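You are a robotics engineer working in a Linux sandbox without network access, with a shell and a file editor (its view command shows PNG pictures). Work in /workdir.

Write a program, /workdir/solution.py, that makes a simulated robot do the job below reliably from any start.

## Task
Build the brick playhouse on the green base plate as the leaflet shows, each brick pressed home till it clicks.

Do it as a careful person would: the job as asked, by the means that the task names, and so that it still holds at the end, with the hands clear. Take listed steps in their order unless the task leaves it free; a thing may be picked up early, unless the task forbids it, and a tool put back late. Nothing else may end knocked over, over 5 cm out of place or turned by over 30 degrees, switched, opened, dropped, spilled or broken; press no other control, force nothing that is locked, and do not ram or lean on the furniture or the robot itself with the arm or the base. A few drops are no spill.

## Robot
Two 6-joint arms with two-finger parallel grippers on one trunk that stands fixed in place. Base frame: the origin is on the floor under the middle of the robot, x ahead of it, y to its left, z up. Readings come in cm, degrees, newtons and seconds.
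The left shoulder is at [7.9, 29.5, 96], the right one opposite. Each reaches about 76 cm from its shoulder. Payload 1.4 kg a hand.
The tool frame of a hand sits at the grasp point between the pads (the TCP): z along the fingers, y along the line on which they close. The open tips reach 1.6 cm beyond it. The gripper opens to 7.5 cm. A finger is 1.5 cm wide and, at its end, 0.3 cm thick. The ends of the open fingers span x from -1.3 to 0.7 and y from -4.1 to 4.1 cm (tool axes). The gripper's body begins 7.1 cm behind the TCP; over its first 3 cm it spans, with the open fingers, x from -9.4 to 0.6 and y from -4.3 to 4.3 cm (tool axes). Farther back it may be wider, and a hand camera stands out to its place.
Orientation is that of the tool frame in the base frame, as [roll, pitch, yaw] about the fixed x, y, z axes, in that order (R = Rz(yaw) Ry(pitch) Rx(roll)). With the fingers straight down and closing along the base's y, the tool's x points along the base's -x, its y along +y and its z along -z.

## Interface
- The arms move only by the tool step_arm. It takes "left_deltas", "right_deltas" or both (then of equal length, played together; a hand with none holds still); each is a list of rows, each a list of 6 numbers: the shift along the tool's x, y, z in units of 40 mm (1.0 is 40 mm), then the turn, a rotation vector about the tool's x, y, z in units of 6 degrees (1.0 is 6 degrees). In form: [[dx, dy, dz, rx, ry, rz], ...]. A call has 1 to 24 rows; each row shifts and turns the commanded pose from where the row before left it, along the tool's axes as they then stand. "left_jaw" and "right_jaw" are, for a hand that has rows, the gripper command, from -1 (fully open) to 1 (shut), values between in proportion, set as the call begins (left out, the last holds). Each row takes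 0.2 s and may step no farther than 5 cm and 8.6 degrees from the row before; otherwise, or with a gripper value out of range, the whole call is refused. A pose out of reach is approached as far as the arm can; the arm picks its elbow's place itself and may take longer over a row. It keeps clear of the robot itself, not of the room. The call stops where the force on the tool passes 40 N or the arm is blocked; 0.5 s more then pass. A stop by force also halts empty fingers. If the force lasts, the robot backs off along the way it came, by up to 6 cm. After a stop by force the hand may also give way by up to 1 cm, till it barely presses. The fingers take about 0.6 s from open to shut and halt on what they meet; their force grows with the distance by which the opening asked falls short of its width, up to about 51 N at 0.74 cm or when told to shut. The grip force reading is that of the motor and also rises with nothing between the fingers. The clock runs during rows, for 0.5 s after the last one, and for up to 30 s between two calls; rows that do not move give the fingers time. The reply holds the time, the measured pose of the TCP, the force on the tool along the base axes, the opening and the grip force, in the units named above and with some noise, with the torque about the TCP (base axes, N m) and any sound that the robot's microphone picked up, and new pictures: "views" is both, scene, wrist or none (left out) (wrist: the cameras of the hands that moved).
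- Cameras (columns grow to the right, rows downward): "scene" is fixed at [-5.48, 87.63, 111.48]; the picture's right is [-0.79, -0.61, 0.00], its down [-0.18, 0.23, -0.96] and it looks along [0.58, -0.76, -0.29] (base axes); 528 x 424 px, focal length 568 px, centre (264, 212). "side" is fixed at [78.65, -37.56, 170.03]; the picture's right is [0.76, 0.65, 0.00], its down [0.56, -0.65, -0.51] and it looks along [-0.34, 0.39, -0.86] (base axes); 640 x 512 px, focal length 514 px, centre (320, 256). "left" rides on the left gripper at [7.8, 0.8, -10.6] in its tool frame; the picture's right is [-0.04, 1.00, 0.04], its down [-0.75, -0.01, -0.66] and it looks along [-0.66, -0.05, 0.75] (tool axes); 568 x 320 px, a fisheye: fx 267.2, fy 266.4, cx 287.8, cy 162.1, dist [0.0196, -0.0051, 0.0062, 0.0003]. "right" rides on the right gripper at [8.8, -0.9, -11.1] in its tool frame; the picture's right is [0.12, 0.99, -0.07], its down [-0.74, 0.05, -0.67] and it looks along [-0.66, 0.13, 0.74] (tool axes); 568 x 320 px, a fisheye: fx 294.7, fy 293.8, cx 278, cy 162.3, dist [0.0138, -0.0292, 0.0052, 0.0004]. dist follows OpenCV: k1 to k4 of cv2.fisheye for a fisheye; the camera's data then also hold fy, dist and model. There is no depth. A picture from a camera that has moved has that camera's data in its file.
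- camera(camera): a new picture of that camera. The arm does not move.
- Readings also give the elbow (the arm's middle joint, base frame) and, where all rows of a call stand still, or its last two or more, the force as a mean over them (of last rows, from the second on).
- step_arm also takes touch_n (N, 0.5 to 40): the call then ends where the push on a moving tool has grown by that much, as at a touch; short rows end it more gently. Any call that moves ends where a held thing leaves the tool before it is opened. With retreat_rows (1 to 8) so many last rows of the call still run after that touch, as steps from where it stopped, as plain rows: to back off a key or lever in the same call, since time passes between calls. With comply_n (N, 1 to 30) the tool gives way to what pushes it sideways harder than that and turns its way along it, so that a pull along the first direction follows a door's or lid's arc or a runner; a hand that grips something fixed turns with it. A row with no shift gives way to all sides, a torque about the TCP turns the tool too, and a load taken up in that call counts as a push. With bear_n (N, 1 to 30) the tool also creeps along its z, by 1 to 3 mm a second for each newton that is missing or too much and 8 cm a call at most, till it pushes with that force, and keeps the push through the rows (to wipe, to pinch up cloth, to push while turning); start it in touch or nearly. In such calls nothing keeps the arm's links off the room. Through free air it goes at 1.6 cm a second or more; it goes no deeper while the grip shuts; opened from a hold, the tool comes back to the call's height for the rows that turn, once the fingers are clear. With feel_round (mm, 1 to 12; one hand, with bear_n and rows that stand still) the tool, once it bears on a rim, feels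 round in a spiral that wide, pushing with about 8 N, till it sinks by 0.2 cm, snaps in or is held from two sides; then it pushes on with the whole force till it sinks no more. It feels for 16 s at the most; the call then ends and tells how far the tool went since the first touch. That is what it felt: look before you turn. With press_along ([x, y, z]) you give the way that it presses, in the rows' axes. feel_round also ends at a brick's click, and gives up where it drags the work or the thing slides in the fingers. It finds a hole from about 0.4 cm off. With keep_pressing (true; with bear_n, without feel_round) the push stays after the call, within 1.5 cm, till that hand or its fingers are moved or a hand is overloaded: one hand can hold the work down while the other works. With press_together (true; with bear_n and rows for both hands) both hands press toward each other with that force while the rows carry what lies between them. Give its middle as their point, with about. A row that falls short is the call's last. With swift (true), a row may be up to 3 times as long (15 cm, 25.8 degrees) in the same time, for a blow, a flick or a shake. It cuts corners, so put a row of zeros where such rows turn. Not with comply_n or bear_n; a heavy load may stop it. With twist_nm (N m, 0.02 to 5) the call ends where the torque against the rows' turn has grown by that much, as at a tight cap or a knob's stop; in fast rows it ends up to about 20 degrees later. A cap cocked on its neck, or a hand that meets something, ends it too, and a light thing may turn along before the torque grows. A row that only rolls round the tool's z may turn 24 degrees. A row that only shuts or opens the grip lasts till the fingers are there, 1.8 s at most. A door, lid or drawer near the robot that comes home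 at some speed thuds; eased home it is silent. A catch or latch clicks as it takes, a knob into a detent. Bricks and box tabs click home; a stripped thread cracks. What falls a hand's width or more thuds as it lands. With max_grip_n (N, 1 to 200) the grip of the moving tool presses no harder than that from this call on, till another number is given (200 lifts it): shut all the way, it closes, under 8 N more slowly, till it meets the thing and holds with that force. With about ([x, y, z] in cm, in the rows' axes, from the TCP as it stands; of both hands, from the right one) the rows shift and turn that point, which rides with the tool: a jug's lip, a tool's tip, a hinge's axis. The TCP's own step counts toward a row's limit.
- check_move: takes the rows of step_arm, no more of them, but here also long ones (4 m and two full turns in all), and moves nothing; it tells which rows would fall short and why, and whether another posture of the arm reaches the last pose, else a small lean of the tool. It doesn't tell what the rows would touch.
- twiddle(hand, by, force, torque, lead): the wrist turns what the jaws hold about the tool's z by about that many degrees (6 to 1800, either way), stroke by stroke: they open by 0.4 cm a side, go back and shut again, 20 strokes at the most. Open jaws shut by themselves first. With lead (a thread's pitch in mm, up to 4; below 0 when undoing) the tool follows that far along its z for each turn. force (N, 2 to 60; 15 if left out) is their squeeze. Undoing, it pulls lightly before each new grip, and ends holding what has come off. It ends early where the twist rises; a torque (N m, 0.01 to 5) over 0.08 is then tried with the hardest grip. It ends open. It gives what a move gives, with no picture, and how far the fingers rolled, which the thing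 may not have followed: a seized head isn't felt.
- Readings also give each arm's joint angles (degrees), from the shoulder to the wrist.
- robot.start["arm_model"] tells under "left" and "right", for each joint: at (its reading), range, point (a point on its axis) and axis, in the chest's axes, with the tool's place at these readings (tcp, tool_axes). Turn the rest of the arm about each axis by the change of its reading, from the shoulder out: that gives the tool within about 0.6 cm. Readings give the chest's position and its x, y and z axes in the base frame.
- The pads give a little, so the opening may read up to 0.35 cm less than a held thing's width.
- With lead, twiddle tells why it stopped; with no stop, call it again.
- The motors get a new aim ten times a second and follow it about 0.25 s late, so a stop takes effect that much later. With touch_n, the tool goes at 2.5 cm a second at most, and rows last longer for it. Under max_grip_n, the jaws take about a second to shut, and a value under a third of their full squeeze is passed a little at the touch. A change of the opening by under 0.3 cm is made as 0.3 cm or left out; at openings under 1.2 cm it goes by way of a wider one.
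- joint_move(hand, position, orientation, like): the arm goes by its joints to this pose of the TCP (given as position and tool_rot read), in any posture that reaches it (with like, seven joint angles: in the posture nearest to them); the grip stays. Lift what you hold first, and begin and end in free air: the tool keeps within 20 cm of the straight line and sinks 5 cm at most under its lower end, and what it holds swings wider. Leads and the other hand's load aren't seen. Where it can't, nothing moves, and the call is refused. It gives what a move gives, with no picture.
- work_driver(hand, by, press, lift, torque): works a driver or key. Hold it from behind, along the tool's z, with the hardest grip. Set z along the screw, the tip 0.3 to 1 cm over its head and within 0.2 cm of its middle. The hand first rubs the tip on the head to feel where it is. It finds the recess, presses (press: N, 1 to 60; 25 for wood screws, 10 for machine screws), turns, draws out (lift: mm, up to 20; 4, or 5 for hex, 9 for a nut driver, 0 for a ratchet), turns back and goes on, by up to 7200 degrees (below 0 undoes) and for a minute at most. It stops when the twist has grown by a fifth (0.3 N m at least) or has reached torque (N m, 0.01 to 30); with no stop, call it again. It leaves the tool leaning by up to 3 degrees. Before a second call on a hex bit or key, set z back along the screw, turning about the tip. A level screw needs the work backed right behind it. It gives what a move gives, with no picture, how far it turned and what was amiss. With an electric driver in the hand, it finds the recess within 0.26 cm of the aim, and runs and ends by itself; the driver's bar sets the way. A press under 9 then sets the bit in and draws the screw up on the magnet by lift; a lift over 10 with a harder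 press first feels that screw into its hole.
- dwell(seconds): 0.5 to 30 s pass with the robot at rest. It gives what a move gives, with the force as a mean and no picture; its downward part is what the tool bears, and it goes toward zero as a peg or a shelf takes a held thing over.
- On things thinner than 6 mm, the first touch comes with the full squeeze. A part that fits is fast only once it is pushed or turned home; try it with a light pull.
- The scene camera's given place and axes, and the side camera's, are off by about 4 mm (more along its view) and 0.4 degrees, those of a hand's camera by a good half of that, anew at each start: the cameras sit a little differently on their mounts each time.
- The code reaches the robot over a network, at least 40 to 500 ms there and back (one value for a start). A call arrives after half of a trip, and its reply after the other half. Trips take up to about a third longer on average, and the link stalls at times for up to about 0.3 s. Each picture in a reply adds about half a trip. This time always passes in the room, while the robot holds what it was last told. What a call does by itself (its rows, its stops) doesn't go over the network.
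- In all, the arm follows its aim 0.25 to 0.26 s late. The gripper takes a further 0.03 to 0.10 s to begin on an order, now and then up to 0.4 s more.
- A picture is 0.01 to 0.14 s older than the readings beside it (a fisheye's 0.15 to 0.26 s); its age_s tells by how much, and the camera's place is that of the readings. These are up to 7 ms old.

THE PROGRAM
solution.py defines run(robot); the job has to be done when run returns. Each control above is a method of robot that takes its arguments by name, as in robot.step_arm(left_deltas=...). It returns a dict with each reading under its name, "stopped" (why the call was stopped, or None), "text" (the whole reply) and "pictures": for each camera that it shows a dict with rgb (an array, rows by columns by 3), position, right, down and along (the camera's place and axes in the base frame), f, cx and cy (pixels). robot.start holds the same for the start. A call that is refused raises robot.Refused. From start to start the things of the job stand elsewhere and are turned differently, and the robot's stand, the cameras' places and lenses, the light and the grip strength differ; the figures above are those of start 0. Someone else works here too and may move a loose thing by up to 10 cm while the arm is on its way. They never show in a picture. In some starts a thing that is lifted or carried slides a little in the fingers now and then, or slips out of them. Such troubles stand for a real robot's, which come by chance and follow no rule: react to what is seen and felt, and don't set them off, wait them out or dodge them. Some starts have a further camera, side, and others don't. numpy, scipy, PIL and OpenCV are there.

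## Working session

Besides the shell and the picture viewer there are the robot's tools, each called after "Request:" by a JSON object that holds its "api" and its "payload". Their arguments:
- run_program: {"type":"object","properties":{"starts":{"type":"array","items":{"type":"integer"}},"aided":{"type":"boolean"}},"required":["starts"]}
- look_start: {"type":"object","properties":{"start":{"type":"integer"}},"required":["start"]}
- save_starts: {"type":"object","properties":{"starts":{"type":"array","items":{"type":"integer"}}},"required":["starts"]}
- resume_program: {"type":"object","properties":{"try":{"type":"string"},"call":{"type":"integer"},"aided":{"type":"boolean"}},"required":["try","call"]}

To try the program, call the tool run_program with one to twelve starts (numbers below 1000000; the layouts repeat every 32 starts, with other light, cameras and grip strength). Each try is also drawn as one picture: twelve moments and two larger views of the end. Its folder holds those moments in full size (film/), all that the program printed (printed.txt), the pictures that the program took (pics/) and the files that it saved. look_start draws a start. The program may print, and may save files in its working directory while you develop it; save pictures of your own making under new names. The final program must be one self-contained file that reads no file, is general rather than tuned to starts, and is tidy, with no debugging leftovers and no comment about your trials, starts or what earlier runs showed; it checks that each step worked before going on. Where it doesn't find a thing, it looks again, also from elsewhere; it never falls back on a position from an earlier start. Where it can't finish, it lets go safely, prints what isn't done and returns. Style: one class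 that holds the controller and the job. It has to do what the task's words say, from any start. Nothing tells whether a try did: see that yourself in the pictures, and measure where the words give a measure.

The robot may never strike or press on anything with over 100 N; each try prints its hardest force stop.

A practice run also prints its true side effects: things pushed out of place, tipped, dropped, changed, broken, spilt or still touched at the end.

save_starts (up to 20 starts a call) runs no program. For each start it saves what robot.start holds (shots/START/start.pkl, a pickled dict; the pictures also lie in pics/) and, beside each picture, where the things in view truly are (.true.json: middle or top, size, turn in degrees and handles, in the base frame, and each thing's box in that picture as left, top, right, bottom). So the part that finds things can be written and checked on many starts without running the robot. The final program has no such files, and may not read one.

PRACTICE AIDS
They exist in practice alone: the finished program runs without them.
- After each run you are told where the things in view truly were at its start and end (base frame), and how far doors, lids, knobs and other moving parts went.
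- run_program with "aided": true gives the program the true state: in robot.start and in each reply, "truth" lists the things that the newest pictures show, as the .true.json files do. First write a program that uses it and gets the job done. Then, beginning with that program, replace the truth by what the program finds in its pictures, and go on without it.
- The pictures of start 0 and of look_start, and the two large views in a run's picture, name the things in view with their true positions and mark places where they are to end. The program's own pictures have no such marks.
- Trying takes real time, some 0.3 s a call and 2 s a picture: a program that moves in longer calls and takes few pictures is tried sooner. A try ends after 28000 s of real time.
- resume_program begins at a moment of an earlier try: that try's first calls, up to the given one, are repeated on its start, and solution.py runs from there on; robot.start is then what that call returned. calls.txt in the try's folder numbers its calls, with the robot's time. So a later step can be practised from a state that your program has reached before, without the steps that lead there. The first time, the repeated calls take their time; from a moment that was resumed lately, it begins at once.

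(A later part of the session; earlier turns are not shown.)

```bash
cd /workdir && cat dev/src/c_vision.py dev/src/d_find.py
```

```text
# ---------------------------------------------------------------- pictures

def make_view(lens, tool, mount, gap):
    """A picture of a hand's camera, which sits at mount in the tool frame."""
    rgb = lens['rgb'].astype(np.float32)
    smooth = cv2.GaussianBlur(rgb, (0, 0), 0.9) + 12
    light = smooth.sum(axis=2)
    view = Record(lens=lens, pose=tool @ mount, rgb=cv2.GaussianBlur(rgb, (0, 0), 0.6),
                  shade=np.log(rgb.sum(axis=2) + 30), light=light, tint=smooth / light[..., None])
    shapes = finger_shapes(gap) + [PALM]
    hand = paint(view, [apply(tool, np.vstack([s, (s + s[:, None]).reshape(-1, 3) / 2])) for s in shapes])
    rows, columns = np.indices(light.shape)
    hand |= np.hypot(columns - lens['cx'], rows - lens['cy']) > 1.05 * lens['f']
    view.open = ndimage.binary_erosion(~hand, iterations=3)
    return view


def bend(lens, angle):
    return angle * np.polyval([*lens['dist'][::-1], 1], angle ** 2)


def project(view, points):
    lens, local = view.lens, (points - view.pose[:3, 3]) @ view.pose[:3, :3]
    off_axis = np.hypot(local[..., 0], local[..., 1]) + 1e-9
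    scale = bend(lens, np.minimum(np.arctan2(off_axis, local[..., 2]), 1.45)) / off_axis
    return local[..., :2] * scale[..., None] * (lens['f'], lens['fy']) + (lens['cx'], lens['cy'])


def rays(view, pixels):
    lens, angles = view.lens, np.linspace(0, 1.45, 100)
    flat = (np.asarray(pixels, float) - (lens['cx'], lens['cy'])) / (lens['f'], lens['fy'])
    angle = np.interp(norm(flat), bend(lens, angles), angles)[..., None]
    return np.concatenate([unit(flat) * np.sin(angle), np.cos(angle)], axis=-1) @ view.pose[:3, :3].T


def on_level(view, pixels, height):
    """Where the rays through pixels meet a level plane."""
    ray, eye = rays(view, pixels), view.pose[:3, 3]
    return eye + ray * (height - eye[2]) / np.minimum(ray[..., 2:], -0.02)


def pixels_per_cm(view, points):
    return view.lens['f'] / norm(points - view.pose[:3, 3])


def sample(image, pixels):
    """An image's values between its pixels, and zero outside it."""
    if not pixels.size:
        return np.zeros(pixels.shape[:-1] + image.shape[2:], np.float32)
    places = pixels.reshape(-1, pixels.shape[-2], 2).astype(np.float32)
    values = cv2.remap(image, places, None, cv2.INTER_LINEAR)
    return values.reshape(pixels.shape[:-1] + image.shape[2:])


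def fill(mask, pixels):
    cv2.fillConvexPoly(mask, cv2.convexHull(np.rint(pixels * 8).astype(np.int32)), 1, shift=3)
    return mask


def paint(view, shapes):
    """The pixels that convex shapes cover."""
    mask = np.zeros(view.light.shape, np.uint8)
    for corners in shapes:
        fill(mask, project(view, corners))
    return mask > 0


def silhouette(view, part):
    return paint(view, [apply(part.pose, part.kind.body.corners), *apply(part.pose, part.kind.stud_shapes)])


def in_sight(view, points, blockers, margin=0.1):
    """Which points are in the picture, hidden neither by the hand nor by the blockers."""
    eye, seen = view.pose[:3, 3], sample(view.open.view(np.uint8), project(view, points)) > 0
    if seen.any():
        centre = points.mean(axis=0)
        spread = norm(points - centre).max()
        for part in blockers:
            if norm(np.cross(middle_of(part) - eye, unit(centre - eye))) < spread + part.kind.hull.radius:
                local = apply(inv(part.pose), np.vstack([points, eye]))
                seen &= ~behind(part.kind.hull, local[:-1], local[-1], margin)
    return seen


# ---------------------------------------------------------------- fitting parts to a picture

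def visible_features(view, part, blockers):
    """A part's edge points with their directions and which of them outline it, and its stud tops."""
    kind, eye = part.kind, (inv(part.pose) @ view.pose)[:3, 3]
    points, along, first, second = np.moveaxis(kind.edges, 1, 0)
    to_eye = unit(eye - points)
    least, most = np.sort([(first * to_eye).sum(axis=1), (second * to_eye).sum(axis=1)], axis=0)
    outline = (least <= 0) & (most > 0)
    keep = outline | (least > 0.15) & ((first * second).sum(axis=1) < 0.9)
    along = along * np.sign((np.cross(along, first + second) * to_eye).sum(axis=1, keepdims=True))
    studs = kind.studs[unit(eye - kind.studs)[:, 2] > 0.35]
    if len(kind.studs) and eye[2] > kind.size[2]:
        for height in kind.size[2] + STUD_HEIGHT * np.array([0.4, 1]):
            passing = points + to_eye * (height - points[:, 2:]) / to_eye[:, 2:]
            keep &= norm((passing[:, None] - kind.studs)[..., :2]).min(axis=1) > STUD_RADIUS + 0.08
    points, along, studs = apply(part.pose, points[keep]), along[keep] @ part.pose[:3, :3].T, apply(part.pose, studs)
    seen, studs_seen = np.split(in_sight(view, np.vstack([points, studs]), blockers), [len(points)])
    return points[seen], along[seen], outline[keep][seen], studs[studs_seen]


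def peak_shift(before, at, after):
    """Where a parabola through three values has its top."""
    return np.clip((after - before) / (2 * np.maximum(2 * at - before - after, 1e-6)), -1, 1)


def find_edges(view, points, along, outline, evidence, reach):
    """Across each edge point, the best change of colour: its direction, distance in pixels and strength.

    On an outline, a change is preferred that has the part's colour on its inner side only.
    """
    pixels = project(view, points)
    tangent = unit(project(view, points + 0.05 * along) - pixels)
    outward = tangent[:, ::-1] * (1, -1)
    steps = np.arange(-np.ceil(2 * reach) - 4, np.ceil(2 * reach) + 5) / 2
    lines = pixels[:, None] + steps[:, None] * outward[:, None]
    colours = sum(sample(view.rgb, lines[:, 2:-2] + aside * tangent[:, None]) for aside in (-1, 0, 1)) / 3
    change = norm(colours[:, 2:] - colours[:, :-2])
    before, at, after = change[:, :-2], change[:, 1:-1], change[:, 2:]
    strength = at / (at + 2 + 0.035 * norm(colours[:, 2:-2])) * ((at >= before) & (at >= after))
    liking = strength ** 3 * np.exp(-0.5 * (steps[4:-4] / reach) ** 2)
    if evidence is not None:
        own = sample(evidence, lines)
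        ending = (own[:, :-8] - own[:, 8:]) / 2
        liking *= np.where(outline[:, None], 3 ** ending, 3 ** -np.abs(ending))
    best = np.arange(len(at)), liking.argmax(axis=1)
    distance = steps[4:-4][best[1]] + peak_shift(before[best], at[best], after[best]) / 2
    return outward, distance, strength[best]


STUD_CELL = 0.08


def stud_pattern():
    """A hollow stud from above: a light ring round a dark hole."""
    radius = np.hypot(*np.mgrid[-6:7, -6:7]) * STUD_CELL
    light, dark = np.exp(-((radius - 0.37) / 0.07) ** 2), 1 / (1 + np.exp((radius - 0.25) / 0.03))
    return (light / light.sum() - dark / dark.sum()).astype(np.float32)


STUD_PATTERN = stud_pattern()


def find_studs(view, studs, axes, reach):
    """Within reach of each stud top, the best match: its offset in pixels and its strength."""
    if not len(studs):
        return np.zeros((0, 2)), np.zeros(0)
    cells = int(np.ceil(reach / STUD_CELL))
    offsets = np.moveaxis(np.mgrid[-cells - 7:cells + 8, -cells - 7:cells + 8], 0, -1) * STUD_CELL
    patches = sample(view.shade, project(view, studs[:, None, None] + offsets @ axes))
    match = cv2.filter2D(np.vstack(patches), -1, STUD_PATTERN).reshape(patches.shape)
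    index = np.arange(len(studs))
    u, v = np.add(np.divmod(match[:, 7:-7, 7:-7].reshape(len(studs), -1).argmax(axis=1), 2 * cells + 1), 7)
    at = match[index, u, v]
    before = np.stack([match[index, u - 1, v], match[index, u, v - 1]], axis=1)
    after = np.stack([match[index, u + 1, v], match[index, u, v + 1]], axis=1)
    found = studs + (offsets[u, v] + STUD_CELL * peak_shift(before, at[:, None], after)) @ axes
    strength = np.maximum(at, 0) * (at >= np.maximum(before, after).max(axis=1))
    return project(view, found) - project(view, studs), strength / (strength + 0.07)


def fit(view, parts, frame, spread, blockers, reach, evidence=None):
    """Moves parts as one body till their edges and studs lie on those of the picture.

    spread tells how far the six numbers of that motion, in frame, are in doubt. Gives the motion
    and how well outlines, inner edges and studs agree afterwards, or None if too little is in sight.
    """
    features = [visible_features(view, part, [p for p in (*parts, *blockers) if p is not part])
                for part in parts]
    points, along, outline, studs = (np.concatenate(column) for column in zip(*features))
    if len(points) + len(studs) < 10:
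        return None
    model, count = np.vstack([points, studs]), len(points)
    scale, step = np.median(pixels_per_cm(view, model)), np.zeros(6)
    prior = np.diag(1 / np.square(spread))
    for window in np.geomspace(max(reach * scale, 2.5), 1.5, 4 + int(2 * reach)):
        motions = frame @ nudge(step + 0.01 * np.eye(7, 6)) @ inv(frame)
        moved = apply(motions, model)
        pixels = project(view, moved)
        slopes = np.moveaxis(pixels[:6] - pixels[6], 0, -1) / 0.01
        normal, distance, edge_strength = find_edges(view, moved[6, :count], along @ motions[6, :3, :3].T,
                                                     outline, evidence, window)
        offset, stud_strength = find_studs(view, moved[6, count:], (motions[6] @ parts[0].pose)[:3, :2].T,
                                           np.clip(window / scale, 0.15, 0.55))
        trust = np.where(outline, 1, 0.5 if window < 2 else 0.15) * edge_strength ** 2
        trust = np.concatenate([trust, np.repeat(stud_strength ** 2, 2) * (4 if window / scale < 0.6 else 0)])
        matrix = np.vstack([np.einsum('ni,nij->nj', normal, slopes[:count]), slopes[count:].reshape(-1, 6)])
        wanted = np.concatenate([distance, offset.ravel()]) + matrix @ step
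        for tolerance in (window, window / 2, window / 4, window / 4):
            weighted = matrix.T * trust / (1 + ((wanted - matrix @ step) / tolerance) ** 2) / 0.5 ** 2
            step = np.linalg.solve(weighted @ matrix + prior, weighted @ wanted)
    misses = wanted - matrix @ step
    edges = edge_strength * np.exp(-0.5 * (misses[:count] / 0.7) ** 2)
    return Record(motion=frame @ nudge(step) @ inv(frame), step=step, outline=edges[outline], inner=edges[~outline],
                  studs=stud_strength * np.exp(-0.5 * (norm(misses[count:].reshape(-1, 2)) / 0.9) ** 2))


# ---------------------------------------------------------------- finding the plate and the mat

def green_in(view):
    return view.tint[..., 1] - view.tint[..., ::2].max(axis=2) > 0.055


def dark_in(view):
    return (view.tint[..., 0] - view.tint[..., 2] < 0.05) & (view.light < 330)


def slide_onto(view, evidence, kind, poses, reach):
    """Slides each pose sideways to where its outline holds the most evidence; the best come first."""
    middles = apply(poses, kind.body.middle[None])[:, 0]
    cells_per_cm = min(4.5, 24 / kind.body.radius)
    centre, cell = project(view, middles[0]), pixels_per_cm(view, middles[0]) / cells_per_cm
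    corners = apply(poses, kind.body.corners)
    outlines, upper = (project(view, corners) - centre) / cell, corners[..., 2] > corners[..., 2].min() + 0.3
    half, slide = int(np.abs(outlines).max()) + 2, int(reach * cells_per_cm)
    steps = np.arange(-half - slide, half + slide + 1) * cell
    patch = sample(evidence, centre + np.stack(np.meshgrid(steps, steps), axis=-1))
    gains, offsets = [], []
    for outline, top in zip(outlines - 0.45 * unit(outlines) + half, upper):
        template = sum(fill(np.zeros((2 * half + 1,) * 2, np.float32), face) for face in (outline, outline[top])) / 2
        _, gain, _, at = cv2.minMaxLoc(cv2.matchTemplate(patch, template, cv2.TM_CCORR))
        gains.append(gain / cells_per_cm ** 2)
        offsets.append((np.array(at) - slide) * cell)
    moved = on_level(view, project(view, middles) + offsets, middles[:, 2:])
    order = np.argsort(gains)[::-1]
    return (shift(moved - middles) @ poses)[order], np.array(gains)[order]


def standing(pose, seats):
    """The plate at a pose, and the parts in their seats on it."""
    return [Record(kind=PLATE, pose=pose)] + [Record(kind=s.kind, pose=pose @ s.pose) for s in seats]


def fit_plate(view, pose, seats, spread, blockers, reach):
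    """The plate's pose near a guess, and the number of its studs that bear it out."""
    green, studs = green_in(view), 0
    evidence = (2 * green - 1).astype(np.float32)
    lattice = grid((np.arange(14) - 6.5) * PITCH, (np.arange(12) - 5.5) * PITCH, [FLAT])
    for _ in range(3):
        plate, *house = standing(pose, seats)
        result = fit(view, [plate], pose, spread, [*house, *blockers], reach, evidence)
        if result is None:
            break
        pose, reach = result.motion @ pose, 0.45
        places = apply(pose, lattice)
        seen = sample(evidence, project(view, places)) * in_sight(view, places, [*standing(pose, seats)[1:], *blockers])
        cover = np.lib.stride_tricks.sliding_window_view(seen.reshape(14, 12), (10, 8)).sum(axis=(2, 3))
        slips = grid(range(-2, 3), range(-2, 3), [0])
        slip = slips[(cover.ravel() - 1.5 * norm(slips)).argmax()]
        if not slip.any() and norm(result.step[:3]) < 0.4 and (result.studs > 0.25).sum() > 0.65 * len(result.studs):
            studs = (result.studs > 0.25).sum()
            break
        pose = pose @ shift(slip * PITCH)
    return pose, studs


def search_plate(view, level, yaw, seats, spread, blockers):
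    """Like fit_plate, but anywhere in the picture; of the plate's two ways round, the one nearer to yaw."""
    green = green_in(view)
    known = view.open & ~paint(view, [apply(part.pose, part.kind.hull.corners) for part in blockers])
    evidence = (np.where(green, 1, np.where(dark_in(view), -1, -0.3)) * known).astype(np.float32)
    _, _, stats, centres = cv2.connectedComponentsWithStats((green & known).view(np.uint8))
    best = None, 0
    for blob in 1 + np.argsort(-stats[1:, cv2.CC_STAT_AREA])[:2]:
        place = on_level(view, centres[blob], level)
        if stats[blob, cv2.CC_STAT_AREA] > 500 and pixels_per_cm(view, place) > 3.5:
            for reach in (8, 2):
                poses = shift(place) @ turn(Z, yaw + np.arange(-90, 90, 4))
                poses, _ = slide_onto(view, evidence, PLATE, poses, reach)
                place = poses[0, :3, 3]
            for pose in poses[:3]:
                best = max(best, fit_plate(view, pose, seats, spread, blockers, 1.5), key=lambda found: found[1])
                if best[1] >= 40:
                    return best
    return best


def mat_in(views, plate):
    """The dark rectangle that the plate lies on; its x points away from the robot."""
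    cell = 0.5
    places = np.stack(np.meshgrid(np.arange(8, 100, cell), np.arange(-80, 80, cell), plate[2, 3]), axis=-1)[:, :, 0]
    votes = np.zeros(places.shape[:2])
    for view in views:
        evidence = ((2 * (dark_in(view) | green_in(view)) - 1) * view.open).astype(np.float32)
        scale = pixels_per_cm(view, places)
        votes += sample(evidence, project(view, places)) * scale ** 2 * (scale > 4)
    dark = ndimage.binary_opening(ndimage.binary_fill_holes(votes > 0), np.ones((7, 7)))
    labels, _ = ndimage.label(dark | (outside(PLATE.body, apply(inv(plate), places + 0.3 * Z)) < 0))
    own = labels == labels.flat[norm(places - plate[:3, 3]).argmin()]
    centre, size, angle = cv2.minAreaRect(places[own][:, :2].astype(np.float32))
    quarters = round(angle / 90)
    return Record(pose=shift(*centre, plate[2, 3]) @ turn(Z, angle - 90 * quarters), half=np.roll(size, quarters) / 2)


def off_mat(mat, points):
    """How far points are beyond the mat's edge; below zero they are over it."""
    local = (points - mat.pose[:3, 3]) @ mat.pose[:3, :2]
    return np.maximum(np.abs(local[..., 0]) - mat.half[0], np.abs(local[..., 1]) - mat.half[1])


def off_leaflet(mat, points):
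    """How far points are from where the leaflet may stand, leaning back behind the mat."""
    x, y, z = np.moveaxis((points - mat.pose[:3, 3]) @ mat.pose[:3, :3], -1, 0)
    angle = np.radians(LEAFLET_LEAN)
    return np.maximum((mat.half[0] + 0.8 - x) * np.cos(angle) + z * np.sin(angle), np.abs(y) - 0.9 * mat.half[1])
```

```bash
cd /workdir && cat dev/src/e_bricks.py dev/src/f_plan.py dev/src/g_grips.py
```

```text
# ---------------------------------------------------------------- finding loose bricks

def palette_of(views, mat):
    """How the mat and the table look to one camera."""
    places = apply(mat.pose, grid(np.arange(-mat.half[0] - 5, mat.half[0]),
                                  np.arange(-mat.half[1] - 8, mat.half[1] + 8), [0]))
    beyond = off_mat(mat, places)
    on, off = (np.median(np.vstack([
        sample(np.dstack([view.tint, view.light]), project(view, own))[in_sight(view, own, [])] for view in views]),
        axis=0) for own in (places[beyond < -1.5], places[beyond > 2]))
    wood = off[:3] / on[:3]
    return Record(tint=on[:3], light=on[3], wood=(wood[0] - wood[2]) / wood.sum())


def colours_in(view, palette):
    """For each colour of brick, how much each pixel speaks for it (1) or against it (-1)."""
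    tint = view.tint / palette.tint
    red, green, blue = np.moveaxis(tint / tint.sum(axis=2, keepdims=True), 2, 0)
    warmth, green, light = red - blue, green - 1 / 3, np.log(view.light / palette.light)
    warm = (warmth - max(0.37, palette.wood + 0.1)) / 0.05
    signs = {'yellow': [warm, (green + 0.005) / 0.015],
             'orange': [warm, (0.02 - green) / 0.015, (green + 0.11) / 0.02],
             'red': [(warmth - 0.25) / 0.05, (-0.085 - green) / 0.03],
             'blue': [(-0.14 - warmth) / 0.05, (0.07 - green) / 0.03],
             'grey': [(min(0.15, 0.035 + palette.wood / 2) - warmth) / 0.02, (warmth + 0.06) / 0.02,
                      (0.03 - np.abs(green)) / 0.01, (light - 0.27) / 0.1]}
    colours = {colour: np.clip(np.min(terms, axis=0), -1, 1).astype(np.float32) for colour, terms in signs.items()}
    for evidence in colours.values():
        evidence[ndimage.binary_fill_holes(evidence > 0) & (evidence <= 0)] = 0.5
    return colours


def detail_at(view, points):
    """How well things at these points show: in pixels to the cm, and less where seen at a slant."""
    return pixels_per_cm(view, points) * np.clip(1.25 * unit(view.pose[:3, 3] - points)[..., 2], 0, 1)


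def supports(mat, house, point, radius):
    """What a part of that radius near a point may lie on: poses of the surface, and if it is surely level."""
    floor = shift(*point[:2], mat.pose[2, 3])
    beyond = float(off_mat(mat, point))
    found = [floor] * (beyond < 1) + [up(-MAT_THICKNESS) @ floor] * (beyond > 0)
    level = not -1 < beyond < radius + 0.5
    if not level:
        downhill = unit(off_mat(mat, point + 0.1 * np.eye(3)) - beyond)
        found += [up(-0.4) @ floor @ turn(np.cross(Z, downhill), angle) for angle in (14, 28)]
    beside = float(outside(PLATE.body, (inv(house[0].pose) @ floor)[:3, 3] + 0.3 * Z))
    if beside < radius:
        found, level = found * (beside > 0) + [up(FLAT + STUD_HEIGHT) @ floor], False
    return found, level


def judge(view, part, result, evidence):
    """How well a fitted part explains the picture: about 0.8 where it is right."""
    inside = silhouette(view, part).view(np.uint8)
    width = 2 * int(0.2 * pixels_per_cm(view, middle_of(part))) + 7
    around = cv2.dilate(inside, np.ones((width, width))) > cv2.dilate(inside, np.ones((5, 5)))
    own = evidence[inside > 0]
    filled, spilt = (own > 0).sum() / ((own != 0).sum() + 1), (evidence[around] > 0).sum() / (around.sum() + 1)
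    studs = (result.studs.sum() + 0.3) / (len(result.studs) + 0.5)
    share = 0.4 if len(part.kind.studs) else 1
    edges = (result.outline.sum() + share * result.inner.sum()) / (len(result.outline) + share * len(result.inner) + 1)
    part.terms = np.array([edges, filled, spilt, studs])
    return 0.6 * edges + 0.22 * filled - 0.3 * spilt + 0.25 * studs


def fitted(view, kind, pose, axes, spread, evidence, blockers, rounds=2):
    """A part fitted from a pose that is in doubt by spread along and about the axes, with its score."""
    starts, found = [(pose, evidence, 0.45)], []
    if not len(kind.studs):
        # The sides of a tile may look like the mat, which makes its top pass for the whole of it.
        to_eye = unit(view.pose[:3, 3] - pose[:3, 3])
        starts += [(shift(step * to_eye * (1, 1, 0)) @ pose, None, 0.2) for step in (0, 0.3, 0.6)]
    for start, cue, reach in starts:
        part, moved = Record(kind=kind, pose=start), np.zeros(6)
        for window in (reach, 0.2)[:rounds]:
            result = fit(view, [part], shift(middle_of(part) - axes[:3, 3]) @ axes, spread, blockers, window, cue)
            if result is None:
                break
            part.pose, moved = result.motion @ part.pose, moved + result.step
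        else:
            part.score = judge(view, part, result, evidence) - 0.004 * norm(moved[2:5] / spread[2:5]) ** 2
            found.append(part)
    return max(found, key=lambda part: part.score, default=None)


def refine(view, kind, pose, level, evidence, blockers):
    """The loose part of a kind that fits the picture near a pose, or None."""
    spread = (0.7, 0.7, 0.25, 0.8, 0.8, 12) if level else (0.7, 0.7, 0.4, 10, 10, 12)
    part = fitted(view, kind, pose, np.eye(4), spread, evidence, blockers, 1 if level else 2)
    if part:
        part.level, part.score = level, part.score - 0.04 * (lean(part.pose) > 50)
        part.seen = in_sight(view, apply(part.pose, kind.edges[:, 0]), blockers, 0).mean()
        part.detail = detail_at(view, middle_of(part)) * part.seen ** 2
    return part


def identify(view, pixel, evidence, kinds, mat, house, blockers):
    """The part that best explains a patch of colour round a pixel, or None."""
    point, found = on_level(view, pixel, mat.pose[2, 3] + 0.7), []
    for downs in (slice(0, 1), slice(1, None)):
        guesses = []
        for kind in kinds:
            (surfaces, level), own = supports(mat, house, point, kind.body.radius), []
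            for surface, down in itertools.product(surfaces, kind.downs[downs]):
                if abs(down[2]) == 1 or lean(surface) < 1:
                    yaws = np.arange(0, 360 / (kind.symmetry if abs(down[2]) == 1 else 1), 36 / kind.body.radius)
                    poses = surface @ turn(Z, yaws) @ resting(kind, down)
                    middle = apply(poses[0], kind.body.middle[None])[0]
                    poses = shift(on_level(view, pixel, middle[2]) - middle) @ poses
                    poses, gains = slide_onto(view, evidence[kind.colour], kind, poses, 0.85 * kind.body.radius)
                    other = np.argmax(poses[:, :3, :3].reshape(-1, 9) @ poses[0, :3, :3].ravel() < 2.7)
                    own += [Record(gain=gains[n], kind=kind, pose=poses[n], level=level) for n in {0, other}]
            guesses += sorted(own, key=lambda guess: -guess.gain)[:4]
        for guess in guesses:
            if guess.gain > max(0.55 * max(guess.gain for guess in guesses), 1.2):
                found.append(refine(view, guess.kind, guess.pose, guess.level, evidence[guess.kind.colour], blockers))
        found = [part for part in found if part]
        if any(part.score > 0.78 for part in found):
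            break
    return max(found, key=lambda part: part.score, default=None)


def find_bricks(view, palette, mat, house, known, kinds):
    """The loose parts as they are after this picture: the known ones checked, and new ones added."""
    colours, kept, unseen = colours_in(view, palette), [], []
    places = on_level(view, np.moveaxis(np.indices(view.light.shape)[::-1], 0, -1), mat.pose[2, 3] + 0.7)
    scales, ahead = pixels_per_cm(view, places), (places - mat.pose[:3, 3]) @ mat.pose[:3, 0]
    wanted = (off_mat(mat, places) < 16) & (np.abs(ahead) < mat.half[0] + 6) & (detail_at(view, places) > 6.5)
    wanted &= off_leaflet(mat, places) > 1
    free = view.open & (off_leaflet(mat, places) > -0.5)

    def claim(part):
        free[cv2.dilate(silhouette(view, part).view(np.uint8), np.ones((3, 3))) > 0] = False

    for part in house[1:]:
        claim(part)
    for old in sorted(known, key=lambda part: -pixels_per_cm(view, middle_of(part))):
        seen = in_sight(view, apply(old.pose, old.kind.edges[:, 0]), house + kept, 0).mean()
        detail = detail_at(view, middle_of(old)) * seen ** 2
        if seen > 0.6 and detail > min(0.8 * old.detail, 10):
            new = refine(view, old.kind, old.pose, old.level, colours[old.kind.colour] * free, house + kept)
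            if not new or new.score < 0.76 or detail > 1.4 * old.detail:
                unseen.append(old)
                continue
            old = new
        kept.append(old)
        claim(old)
    for colour in sorted({kind.colour for kind in kinds}, reverse=True):
        tried = np.zeros_like(free)
        for _ in range(8):
            mask = cv2.morphologyEx(((colours[colour] > 0) & free).view(np.uint8), cv2.MORPH_CLOSE, np.ones((3, 3)))
            depth = cv2.distanceTransform(mask, cv2.DIST_L2, 3) / scales * (wanted & ~tried)
            _, deepest, _, pixel = cv2.minMaxLoc(depth)
            if deepest < 0.5:
                break
            family = ('yellow', 'orange') if colour in ('yellow', 'orange') else (colour,)
            part = identify(view, pixel, {name: colours[name] * free for name in family},
                            [kind for kind in kinds if kind.colour in family], mat, house, house + kept)
            tried |= norm(places - places[pixel[::-1]]) < 2.5
            if part and part.score > 0.5:
                claim(part)
                rivals = [p for p in kept if outside(p.kind.body, apply(inv(p.pose), middle_of(part)[None]))[0] < 0.3]
                if part.seen > 0.5 and all(part.score > p.score for p in rivals):
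                    kept = [p for p in kept if not any(p is rival for rival in rivals)] + [part]
    return kept


# ---------------------------------------------------------------- keeping clear

TRUNK = solid(grid((-20, 14), (-42, 42), (80, 100)))


def room_clearance(mat, points):
    """How far points are from the mat, the table, the leaflet and the robot's trunk."""
    height = points[..., 2] - mat.pose[2, 3]
    ground = np.minimum(height + MAT_THICKNESS, np.maximum(height, off_mat(mat, points)))
    return np.minimum(ground, np.minimum(off_leaflet(mat, points), outside(TRUNK, points)))


def part_clearance(parts, points, limit=3.0):
    """How far points are from the nearest of the parts, up to a limit."""
    flat = points.reshape(-1, 3)
    least = np.full(len(flat), limit)
    low = np.flatnonzero(flat[:, 2] < max([middle_of(p)[2] + p.kind.hull.radius + limit for p in parts], default=0))
    for part in parts:
        near = low[norm(flat[low] - middle_of(part)) < part.kind.hull.radius + limit]
        least[near] = np.minimum(least[near], outside(part.kind.hull, apply(inv(part.pose), flat[near])))
    return least.reshape(points.shape[:-1])


def joint_path(hand, poses):
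    """Poses along the way through the given ones, with each joint turning evenly between them."""
    joints = np.clip(joints_for(hand, np.array(poses)), JOINT_LOW - 3, JOINT_HIGH + 3)
    path = [joints[:1]]
    for a, b in zip(joints, joints[1:]):
        count = int((np.abs(b - a) / (4, 5, 5, 7, 7, 7)).max()) + 1
        path.append(np.linspace(a, b, count + 1)[1:] if norm(b - a) > 0.01 else joints[:0])
    return tool_pose(hand, np.vstack(path + [joints[-1:]]))


def raised(hand, pose, height, inwards):
    """The pose at no less than a height, drawn towards the shoulder till it is in reach."""
    back = unit((SHOULDER[hand] - pose[:3, 3]) * (1, 1, 0))
    poses = shift(np.outer(inwards + np.arange(0, 24.0), back) + max(height - pose[2, 3], 0) * Z) @ pose
    return poses[np.argmax(np.minimum(slack(hand, poses), 0))]


def routes(hand, start, goal):
    """Ways from start to goal: the direct one, and others that go up, across and down."""
    yield joint_path(hand, [start, goal])
    low, high = sorted((start[2, 3], goal[2, 3]))
    for height, inwards in itertools.product((low + 4, high, high + 3, high + 7, high + 12, high + 18), (0, 8)):
        yield joint_path(hand, [start, raised(hand, start, min(height, start[2, 3] + 5), 0),
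                                raised(hand, start, height, inwards), raised(hand, goal, height, inwards),
                                raised(hand, goal, min(height, goal[2, 3] + 5), 0), goal])


def rows_through(poses, stride):
    """The rows of step_arm that lead from the first pose through the others."""
    rows, pose = [], poses[0]
    for goal in poses[1:]:
        step = step_of(inv(pose) @ goal)
        count = int(max(norm(step[:3]) / stride, norm(step[3:]) / 8.3)) + 1
        stages = pose @ nudge(np.outer(np.arange(count + 1) / count, step))
        rows += (step_of(inv(stages[:-1]) @ stages[1:]) / (4, 4, 4, 6, 6, 6)).tolist()
        pose = goal
    return rows


# ---------------------------------------------------------------- grips

NEVER, REGRIP = 1000.0, 3.0                      # what plans cost, on the scale of hand_costs
FINGER_RIM = np.array([(x, 0, z) for z, *ends, _ in FINGER_CUTS[[0, 3]] for x in ends])
HAND_CORNERS = np.vstack([FINGER_RIM, grid((-10.3, 0.6), (-5.5, 5.5), [-5.3]), WRIST[-8:]])


def tool_axes(closing, pointing):
    pose = np.eye(4)
    pose[:3, :3] = np.transpose([np.cross(closing, pointing), closing, pointing])
    return pose


def grips_of(kind):
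    """The ways to hold a part: tool poses in its frame, the widths held, and what speaks against each."""
    found = []
    for closing in (X, Y, Z):
        on_studs = closing[2] == 1
        width = kind.size @ closing + on_studs * STUD_HEIGHT
        if width > 6 or on_studs and kind.size[2] == FLAT or kind.shape == 'slope' and closing[0]:
            continue
        middle = kind.studs[len(kind.studs) // 2] * (1, 1, 0.5) if on_studs else kind.body.middle
        for angle, flip in itertools.product(np.arange(0, 360, 11.25), (1, -1)):
            pointing = turn(closing, angle)[:3, :3] @ np.roll(closing, 1)
            pose = tool_axes(flip * closing, pointing) @ up(-TIP)
            deep = np.abs(pointing).argmax()
            down = np.eye(3)[deep] * np.sign(pointing[deep])
            aside = np.cross(down, closing)
            spare = 0.13 if on_studs or kind.size[deep] < 1 else 0.3 * kind.size[deep]
            depth = min(kind.size[deep] / 2 - spare - (apply(pose, FINGER_RIM[:2]) @ down).max(), 0.7)
            depth *= np.abs(pointing[deep]) > 0.72
            depth -= (middle - kind.body.middle) @ down
            end = np.abs(aside) @ kind.size / 2 - 0.9
            variants = [(0, 0, 0)] + [(0, -0.45, 1.5)] * bool(0.4 < spare < 1)
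            variants += [(side * end, 0, 1.5) for side in (1, -1) if end > 0.5]
            found += [(shift(middle + along * aside + (depth + deeper) * down) @ pose, width, cost + 2 * on_studs)
                      for along, deeper, cost in variants]
    poses, widths, costs = map(np.array, zip(*found))
    return Record(poses=poses, widths=widths, costs=costs)


GRIPS = {kind.name: grips_of(kind) for kind in KINDS}


def fit_to_press(kind, grips):
    """Which grips hold a part near its middle, from above, with the fingertips short of its underside."""
    rim = apply(grips, FINGER_RIM)
    return ((rim[..., 2].min(axis=-1) > -0.03) & (norm(rim[..., :2, :2].mean(axis=-2)) < 0.55 + 0.1 * kind.body.radius)
            & (grips[..., 2, 2] < -np.cos(np.radians(36))))


def hand_costs(hand, errors, mat, poses):
    """What speaks against each tool pose: a slant, a joint near its end, the leaflet close by."""
    slant = 180 - lean(poses)
    costs = np.full(slant.shape, NEVER)
    usable = (slant < 58) & (norm(poses[..., :3, 3] - 24 * poses[..., :3, 2] - SHOULDER[hand]) < 60)
    if usable.any():
        spare = slack(hand, reading_for(hand, poses[usable], errors, 1))
        points = apply(poses[usable], HAND_CORNERS)
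        room = np.minimum(off_leaflet(mat, points), outside(TRUNK, points)).min(axis=1)
        costs[usable] = ((slant[usable] / 28) ** 2 + np.maximum(1 - spare / 18, 0) ** 2 + np.exp(-room)
                         + NEVER * ((spare < 0) | (room < 0.3)))
    return np.minimum(costs, NEVER)


def ground_under(mat, part):
    """The mat, moved up or down so that the part, as it was seen, rests on it or on the table."""
    lowest = apply(part.pose, part.kind.hull.corners)[:, 2].min() - mat.pose[2, 3]
    on_table = off_mat(mat, middle_of(part)) > (-1 if askew(part) else 0.5)
    return Record(pose=up(min(lowest + on_table * MAT_THICKNESS, 1)) @ mat.pose, half=mat.half)


def askew(part):
    return np.abs(part.pose[2, :3]).max() < np.cos(np.radians(5))


def elbow_room(ground, parts, poses, widths):
    """How far the hand, a little open, keeps from the parts at each pose; below zero if it meets anything."""
    room = np.empty(len(poses))
    for width in set(widths):
        points = apply(poses[widths == width], hand_points(round(width + 0.6, 1)))
        above = room_clearance(ground, points)
        above = np.minimum(above[:, :16].min(axis=1) * 10 + 1, above[:, 16:].min(axis=1) * 3)
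        room[widths == width] = np.minimum(part_clearance(parts, points).min(axis=1), above)
    return room


def tightness(room):
    return np.where(room < 0, NEVER, 4 * np.exp(-np.abs(room) / 0.35))


def way_out(pose):
    """The way up that slides the fingers along what lies between them."""
    return unit(Z - pose[2, 1] * pose[:3, 1])


def plate_grips():
    """Tool poses, in the plate's frame, that pinch a line of four of its studs."""
    poses = []
    for closing, pitch, stud in itertools.product((X, Y, -X, -Y), range(-30, 31, 10), PLATE.studs):
        middle = stud - STUD_HEIGHT * Z + np.abs(closing) * PITCH / 2
        if abs(middle @ closing) < 0.1:
            pose = tool_axes(closing, -Z) @ turn(Y, pitch) @ up(-TIP)
            lowest = apply(pose, FINGER_RIM)[:, 2].min()
            poses.append(shift(middle - lowest * Z) @ pose @ shift(pitch / 100, 0, 0) @ up(-abs(pitch) / 300))
    return np.array(poses)
```

```bash
cd /workdir && cat dev/src/k_moves.py dev/src/l_look.py dev/src/m_plan.py
```

```text
# ---------------------------------------------------------------- the controller and the job

PARKED = {hand: shift(24, 50 * side, 101) @ turn(Z, 45 * side) @ FINGERS_DOWN for hand, side in SIDE.items()}
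STILL = [0.0] * 6
SURE = 0.72                                      # the score above which a brick is taken as found


class Builder:
    """Finds the bricks with the hands' cameras and presses them onto the plate in the leaflet's order.

    A step that went wrong raises RuntimeError; whoever can try it another way catches that.
    """

    def __init__(self, robot):
        self.robot, self.reply, self.sounds = robot, robot.start, []
        self.aim = {hand: self.reading(hand) for hand in SIDE}
        self.mount = {hand: inv(self.reading(hand)) @ self.camera_reading(hand) for hand in SIDE}
        self.errors = {hand: np.zeros(len(ERROR_SPREAD)) for hand in SIDE}
        self.sightings, self.palette, self.parked = [], {}, set()
        self.plate = self.mat = self.held = None
        self.built, self.loose, self.doubts = [], [], []
        self.area = self.searched = None
        self.yaws = itertools.cycle((0, 50, -50, 20, 85, -85, -20))
        self.longer, self.keep_free = {}, []

    # ------------------------------------------------------------ readings

    def reading(self, hand):
        pose = shift(self.reply[hand + '_position'])
        pose[:3, :3] = Rotation.from_euler('xyz', self.reply[hand + '_tool_rot'], degrees=True).as_matrix()
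        return pose

    def camera_reading(self, hand):
        lens = self.reply['pictures'][hand]
        pose = shift(lens['position'])
        pose[:3, :3] = Rotation.from_matrix(np.transpose([lens['right'], lens['down'], lens['along']])).as_matrix()
        return pose

    def tool(self, hand):
        return true_pose(hand, self.reading(hand), self.errors[hand])

    def gap(self, hand):
        return self.reply[hand + '_finger_gap']

    def house(self):
        return [] if self.plate is None else standing(self.plate, self.built)

    def carried(self):
        held = self.held
        return [Record(kind=held.kind, pose=self.tool(held.hand) @ held.pose)] if held else []

    # ------------------------------------------------------------ moving

    def play(self, hand, aims, stride=4.0, gap=None, pause=0, **options):
        """Leads the commanded pose through the aims. Tells whether the arm went all the way."""
        rows = rows_through([self.aim[hand], *aims], stride) + [STILL] * pause
        if gap is not None:
            options[hand + '_jaw'] = float(np.clip(1 - 2 * gap / FULL_GAP, -1, 1))
        self.parked.discard(hand)
        for first in range(0, len(rows), 24):
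            self.reply = self.robot.step_arm(**{hand + '_deltas': rows[first:first + 24]}, **options)
            self.sounds += re.findall('click|pop', str(self.reply.get('heard')))
            if self.reply['stopped'] or 'out of reach' in self.reply['text']:
                self.aim[hand] = self.reading(hand)
                return False
        self.aim[hand] = aims[-1] if len(aims) else self.aim[hand]
        return True

    def follow(self, hand, poses, **options):
        """Moves the tool through true poses."""
        if not self.play(hand, reading_for(hand, np.array(poses), self.errors[hand]), **options):
            raise RuntimeError(f'the {hand} arm was stopped: {self.reply["stopped"] or "out of reach"}')

    def settle(self, hand, goal, aside=0.06, upward=0.15):
        """Corrects the aim, against the joints' friction and sag, till the tool is at the goal."""
        wanted = reading_for(hand, goal, self.errors[hand])
        for _ in range(7):
            miss = (wanted - self.reading(hand))[:3] @ (0, 0, TIP, 1)
            if norm(miss[:2]) < aside and abs(miss[2]) < upward:
                break
            joints = joints_for(hand, np.array([self.aim[hand], wanted, self.reading(hand)]))
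            aim = tool_pose(hand, joints[0] + 0.85 * (joints[1] - joints[2]))
            if norm((aim - wanted)[:3, 3]) > 2 or not self.play(hand, [aim], stride=0.3):
                break

    def push(self, hand, pose, point, force, **options):
        """Has the tool, held at about that true pose, push with a force at a point of its own."""
        reading = reading_for(hand, pose, self.errors[hand])
        return self.play(hand, [pushing_aim(hand, reading, point, f) for f in np.atleast_2d(force)], **options)

    def clearance(self, points):
        return np.minimum(room_clearance(self.mat, points), part_clearance(self.house() + self.loose, points))

    def travel(self, hand, goal, gap=None):
        """Goes to a pose by the shortest way that keeps the hand and its load well clear of things."""
        if goal is not PARKED[hand]:
            self.park(OTHER[hand])
        points = hand_points(round(max(gap or 0, self.gap(hand))), 2)
        if self.held and self.held.hand == hand:
            points = np.vstack([points, apply(self.held.pose, self.held.kind.edges[::3, 0])])
        best = None
        for path in routes(hand, self.reading(hand), reading_for(hand, goal, self.errors[hand])):
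            room = np.full(len(path), 3.0)
            if self.mat:
                room = self.clearance(apply(true_pose(hand, path, self.errors[hand]), points)).min(axis=1)
            cost = (norm(np.diff(path[:, :3, 3], axis=0)).sum() + 10 * (np.maximum(2.5 - room, 0) ** 2).sum()
                    + 1000 * max(min(room[0], room[-1], 1.2) - room.min(), 0))
            if best is None or cost < best.cost:
                best = Record(cost=cost, path=path, room=room)
            if room.min() > 2.5:
                break
        if best.room.min() < min(best.room[0], best.room[-1], 0.5) - 0.3:
            raise RuntimeError(f'there is no clear way for the {hand} arm')
        self.follow(hand, true_pose(hand, best.path[1:], self.errors[hand]), gap=gap)

    def park(self, hand):
        if hand not in self.parked:
            self.travel(hand, PARKED[hand])
            self.parked.add(hand)

    # ------------------------------------------------------------ looking

    def picture(self, hand):
        """Takes a picture with the arm at rest, and brings the plate's place up to date from it."""
        self.play(hand, [], pause=1, views='wrist')
        view = make_view(self.reply['pictures'][hand], self.tool(hand),
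                         self.mount[hand] @ nudge(self.errors[hand][7:]), self.gap(hand))
        view.hand, view.reading = hand, self.camera_reading(hand) @ inv(self.mount[hand])
        self.locate(view)
        view.plate_studs = self.track_plate(view)
        return view

    def locate(self, view):
        errors = self.errors[view.hand]
        view.tool = true_pose(view.hand, view.reading, errors)
        view.pose = view.tool @ self.mount[view.hand] @ nudge(errors[7:])

    def track_plate(self, view):
        """Finds the plate in a picture. Gives the number of its studs that were seen."""
        known = sum(sighting.hand == view.hand for sighting in self.sightings) >= 3
        spread = (0.6, 0.6, 0.3, 0.6, 0.6, 3) if known else (2, 2, 2, 4, 4, 5)
        blockers = self.loose + self.carried()
        if self.plate is None:
            pose, studs = search_plate(view, SHOULDER[view.hand][2] - 21, 0, [], spread, [])
        else:
            pose, studs = fit_plate(view, self.plate, self.built, spread, blockers, 0.55)
            if studs < 12:
                pose, studs = search_plate(view, self.plate[2, 3], heading(self.plate[:3, 0]),
                                           self.built, spread, blockers)
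                studs *= studs >= 20
        if studs:
            view.plate = inv(view.pose) @ pose
            self.plate = shift(pose[:3, 3]) @ turn(Z, heading(pose[:3, 0]))
        return studs

    def calibrate(self, view):
        """Learns the arms' errors a little better from a good sight of the plate."""
        self.sightings.append(Record(hand=view.hand, reading=view.reading, mount=self.mount[view.hand],
                                     plate=view.plate))
        self.errors = arm_errors(self.sightings, self.errors)
        self.locate(view)
        pose = view.pose @ view.plate
        self.plate = shift(pose[:3, 3]) @ turn(Z, heading(pose[:3, 0]))

    def look_at(self, point, distance, yaw=0, hand=None):
        """Takes a picture of a point from about that far, with the hand turned by about yaw."""
        hand = hand or ('left' if point[1] > 0 else 'right')
        pitches, rolls, yaws, stretch = grid(range(-20, 61, 10), (-20, 0, 20), range(-105, 106, 15),
                                             (0.85, 1, 1.15, 1.3, 1.5, 1.8, 2.2)).T
        poses = (turn(Z, heading(point - SHOULDER[hand])) @ turn(Y, -pitches) @ turn(X, rolls)
                 @ turn(Z, yaws) @ FINGERS_DOWN)
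        cameras = poses @ self.mount[hand] @ turn(X, 15)
        poses = shift(point - cameras[:, :3, 3] - cameras[:, :3, 2] * (distance * stretch)[:, None]) @ poses
        cost = (3 * np.abs(stretch - 1) + ((180 - lean(cameras)) / 35) ** 2 + np.abs(yaws - yaw) / 40
                + np.hypot(pitches, 2 * rolls) / 60)
        usable = np.flatnonzero(slack(hand, reading_for(hand, poses, self.errors[hand], 1)) > 2)
        room = self.clearance(apply(poses[usable], hand_points(4, 2)))
        height = poses[usable, 2, 3] - self.mat.pose[2, 3]
        usable = usable[(room.min(axis=1) > 2.5) & (height > (6 if self.palette else 10))]
        if not len(usable):
            raise RuntimeError(f'the {hand} hand cannot look there')
        self.travel(hand, poses[usable[cost[usable].argmin()]], gap=None if self.held else FULL_GAP)
        return self.picture(hand)

    def find_plate(self):
        """Looks over the table from above the robot's edge of it till the plate is seen."""
        for (x, y, z, pitch), hand in itertools.product(
                ((30, 12, 98, 0), (34, 0, 96, 15), (34, 30, 96, 10), (24, 5, 98, -15), (44, 15, 96, 20)), SIDE):
            self.travel(hand, shift(x, y * SIDE[hand], z) @ turn(Y, -pitch) @ FINGERS_DOWN, gap=FULL_GAP)
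            view = self.picture(hand)
            if view.plate_studs >= 25:
                return view
        raise RuntimeError('the base plate is not to be seen')

    def survey(self):
        """Learns the arms' errors from the plate, then maps the mat and the bricks on and round it."""
        views = [self.find_plate()]
        self.calibrate(views[0])
        self.mat = Record(pose=shift(self.plate[:3, 3]), half=np.array([7, 70]))
        for hand in (views[0].hand, OTHER[views[0].hand]):
            for distance, yaw in ((28, 0), (22, 75), (20, 0), (22, -75), (30, -30), (25, 40), (33, 10), (25, -50)):
                if sum(sighting.hand == hand for sighting in self.sightings) < 5:
                    view = self.look_at(self.plate[:3, 3], distance, yaw, hand)
                    if view.plate_studs >= 25:
                        views.append(view)
                        self.calibrate(view)
        for view in views:
            self.locate(view)
        side = SIDE[views[-1].hand]
        for x, y in ((-0.8, 0.35), (-0.8, 0.9), (0.4, 0.85), (-0.8, -0.35), (-0.8, -0.9), (0.4, -0.85)):
            self.mat = mat_in(views, self.plate)
            views.append(self.look_at((self.mat.pose @ shift(*(self.mat.half * (x, y * side)), 0))[:3, 3], 27))
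        self.mat = mat_in(views, self.plate)
        (depth, width), step = self.mat.half, 2.0
        self.area = apply(self.mat.pose, grid(np.arange(-depth - 5, depth, step), np.arange(-width - 12, width + 12, step), [1]))
        self.searched = np.zeros(len(self.area))
        self.palette = {hand: palette_of([view for view in views if view.hand == hand], self.mat) for hand in SIDE}
        for view in views[::-1]:
            self.scan(view)
        for _ in range(10):
            if all(len(self.sure(kind)) >= self.needed().count(kind.name) for kind in KINDS):
                break
            self.look_further(KINDS)

    def needed(self):
        return [place.kind.name for place in HOUSE[len(self.built):]]

    def sure(self, kind):
        return [part for part in self.loose if part.kind is kind and part.score > SURE]

    def scan(self, view):
        """Brings the list of loose bricks up to date from a picture."""
        kinds = [kind for kind in KINDS if kind.name in self.needed()]
        self.loose = find_bricks(view, self.palette[view.hand], self.mat, self.house() + self.carried(), self.loose, kinds)
        self.searched += np.minimum(detail_at(view, self.area) / 11, 1) ** 5 * in_sight(view, self.area, self.house()[1:])

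    def look_further(self, kinds):
        """Takes one more look: at a doubtful brick like those kinds, or else where least has been seen."""
        colours = {kind.colour for kind in kinds}
        for part in sorted(self.loose, key=lambda part: -part.score):
            point = middle_of(part)
            looks = sum(norm(point - other) < 3 for other in self.doubts)
            if part.score <= SURE and part.kind.colour in colours and looks < 2:
                self.doubts.append(point)
                return self.scan(self.look_at(point, 20, (0, 60)[looks]))
        closeness = np.exp(-0.5 * (norm(self.area - self.area[:, None]) / 4) ** 2)
        least = (closeness @ np.sqrt(self.searched) / closeness.sum(axis=1)).argmin()
        self.searched += 0.3 * closeness[least]
        return self.scan(self.look_at(self.area[least], 24, next(self.yaws)))

    def miss(self, point):
        """Notes that a brick is no longer at a point, so that the search begins again round it."""
        self.searched = np.minimum(self.searched + 0.5, (norm(self.area - point) / 22) ** 3)
        self.doubts = []

    def find(self, kind):
        """The loose bricks of a kind, after searching for one if need be."""
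        for looks in range(30):
            likely = [part for part in self.loose if part.kind is kind and part.score > max(SURE - 0.04 * looks, 0.55)]
            if likely:
                return likely
            self.look_further([kind])
        raise LookupError(f'no {kind.name} is to be found')

    # ------------------------------------------------------------ planning

    def costs(self, hand, poses):
        return hand_costs(hand, self.errors[hand], self.mat, poses)

    def seat_costs(self, hand, place, plate, grips, widths):
        """For each grip, the cost of pressing the part home with it, and the way round that goes with that."""
        turns = turn(Z, np.arange(0, 360, 360 / place.kind.symmetry))
        poses = (plate @ place.pose @ turns)[:, None] @ grips
        costs = (self.costs(hand, poses) + self.costs(hand, up(3) @ poses)) + NEVER * ~fit_to_press(place.kind, grips)
        usable = costs < NEVER
        beside = [p for p in self.built if p.pose[2, 3] + p.kind.size[2] > place.pose[2, 3] + 0.1]
        room = elbow_room(self.mat, standing(plate, beside)[1:] + self.loose, poses[usable],
                          np.broadcast_to(widths, usable.shape)[usable])
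        costs[usable] += tightness(room)
        return costs.min(axis=0), turns[costs.argmin(axis=0)]

    def free_spots(self, kind, leaving):
        """A few clear places on the mat: some handy for either arm, some for both."""
        depth, width = self.mat.half - 1 - 0.8 * kind.body.radius
        spots = apply(self.mat.pose, grid(np.arange(-depth, depth, 1.5), np.arange(-width, width, 1.5), [0]))
        parts = [part for part in self.house() + self.loose + self.keep_free if part is not leaving]
        room = part_clearance(parts, spots + 0.5 * Z, 10) - kind.body.radius
        left, right = (np.abs(norm((spots - SHOULDER[hand])[:, :2]) - 36) for hand in SIDE)
        chosen = []
        for away in (left, right, np.maximum(left, right)) * 3:
            cost = (away / 12) ** 2 + 6 * np.exp(-room / 1.2) + NEVER * (room < 0.4)
            cost += 3 * sum(norm(spots - spot) < 4 for spot in chosen)
            if cost.min() < NEVER:
                chosen.append(spots[cost.argmin()])
        if not chosen:
            raise RuntimeError('there is no free place on the mat')
        return np.array(chosen)

    def outlook(self, place, plate, part=None):
        """What is still to be paid on the way to a seat: from each grip, and from each place to put the part by."""
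        kind, grips = place.kind, GRIPS[place.kind.name]
        upright = lean((part or self.carried()[0]).pose) < 45
        downs = [-Z] if upright else [-Z] + [side * down for down in (X, Y) for side in (1, -1)
                                             if kind.shape != 'slope' or side * down[0] >= 0]
        rests = np.array([resting(kind, down) for down in downs])
        off_ground = apply(rests[:, None] @ grips.poses, HAND_CORNERS)[..., 2].min(axis=-1) > 0.05
        spots = shift(self.free_spots(kind, part))[:, None] @ turn(Z, np.arange(0, 360, 20))
        stops = spots.reshape(-1, 1, 4, 4) @ rests
        at_stop, direct = {}, {}
        for hand in SIDE:
            costs = np.full(stops.shape[:2] + grips.costs.shape, NEVER)
            rest, grip = np.nonzero(off_ground)
            costs[:, rest, grip] = self.costs(hand, stops[:, rest] @ grips.poses[grip])
            at_stop[hand] = costs.reshape(-1, len(grips.costs))
            direct[hand] = self.seat_costs(hand, place, plate, grips.poses, grips.widths)[0]
        onward = direct
        for _ in range(4):
            from_stop = REGRIP + np.min([at_stop[hand] + grips.costs + onward[hand] for hand in SIDE], axis=(0, 2))
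            by_stop = {hand: (at_stop[hand] + from_stop[:, None]).min(axis=0) for hand in SIDE}
            onward = {hand: np.minimum(direct[hand], by_stop[hand]) for hand in SIDE}
        return Record(onward=onward, by_stop=by_stop, stops=stops.reshape(-1, 4, 4), from_stop=from_stop)

    def best_grip(self, part, onward, last=None):
        """The best way to pick a part up, given what each grip costs from there on; last is kept if nearly as good."""
        grips, options = GRIPS[part.kind.name], []
        others = [other for other in self.house() + self.loose if other is not part]
        poses = part.pose @ grips.poses
        for hand in SIDE:
            costs = np.maximum(self.costs(hand, poses), self.costs(hand, up(3) @ poses)) + grips.costs + onward[hand]
            room, usable = np.zeros(len(costs)), costs < NEVER
            room[usable] = elbow_room(ground_under(self.mat, part), others, poses[usable], grips.widths[usable])
            costs += tightness(room)
            if last and last.hand == hand:
                costs[last.index] -= 1
            index = costs.argmin()
            options.append(Record(hand=hand, index=index, cost=costs[index], width=grips.widths[index], room=room[index],
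                                  pose=poses[index] @ up(-self.longer.get(hand, 0))))
        return min(options, key=lambda option: option.cost)
```

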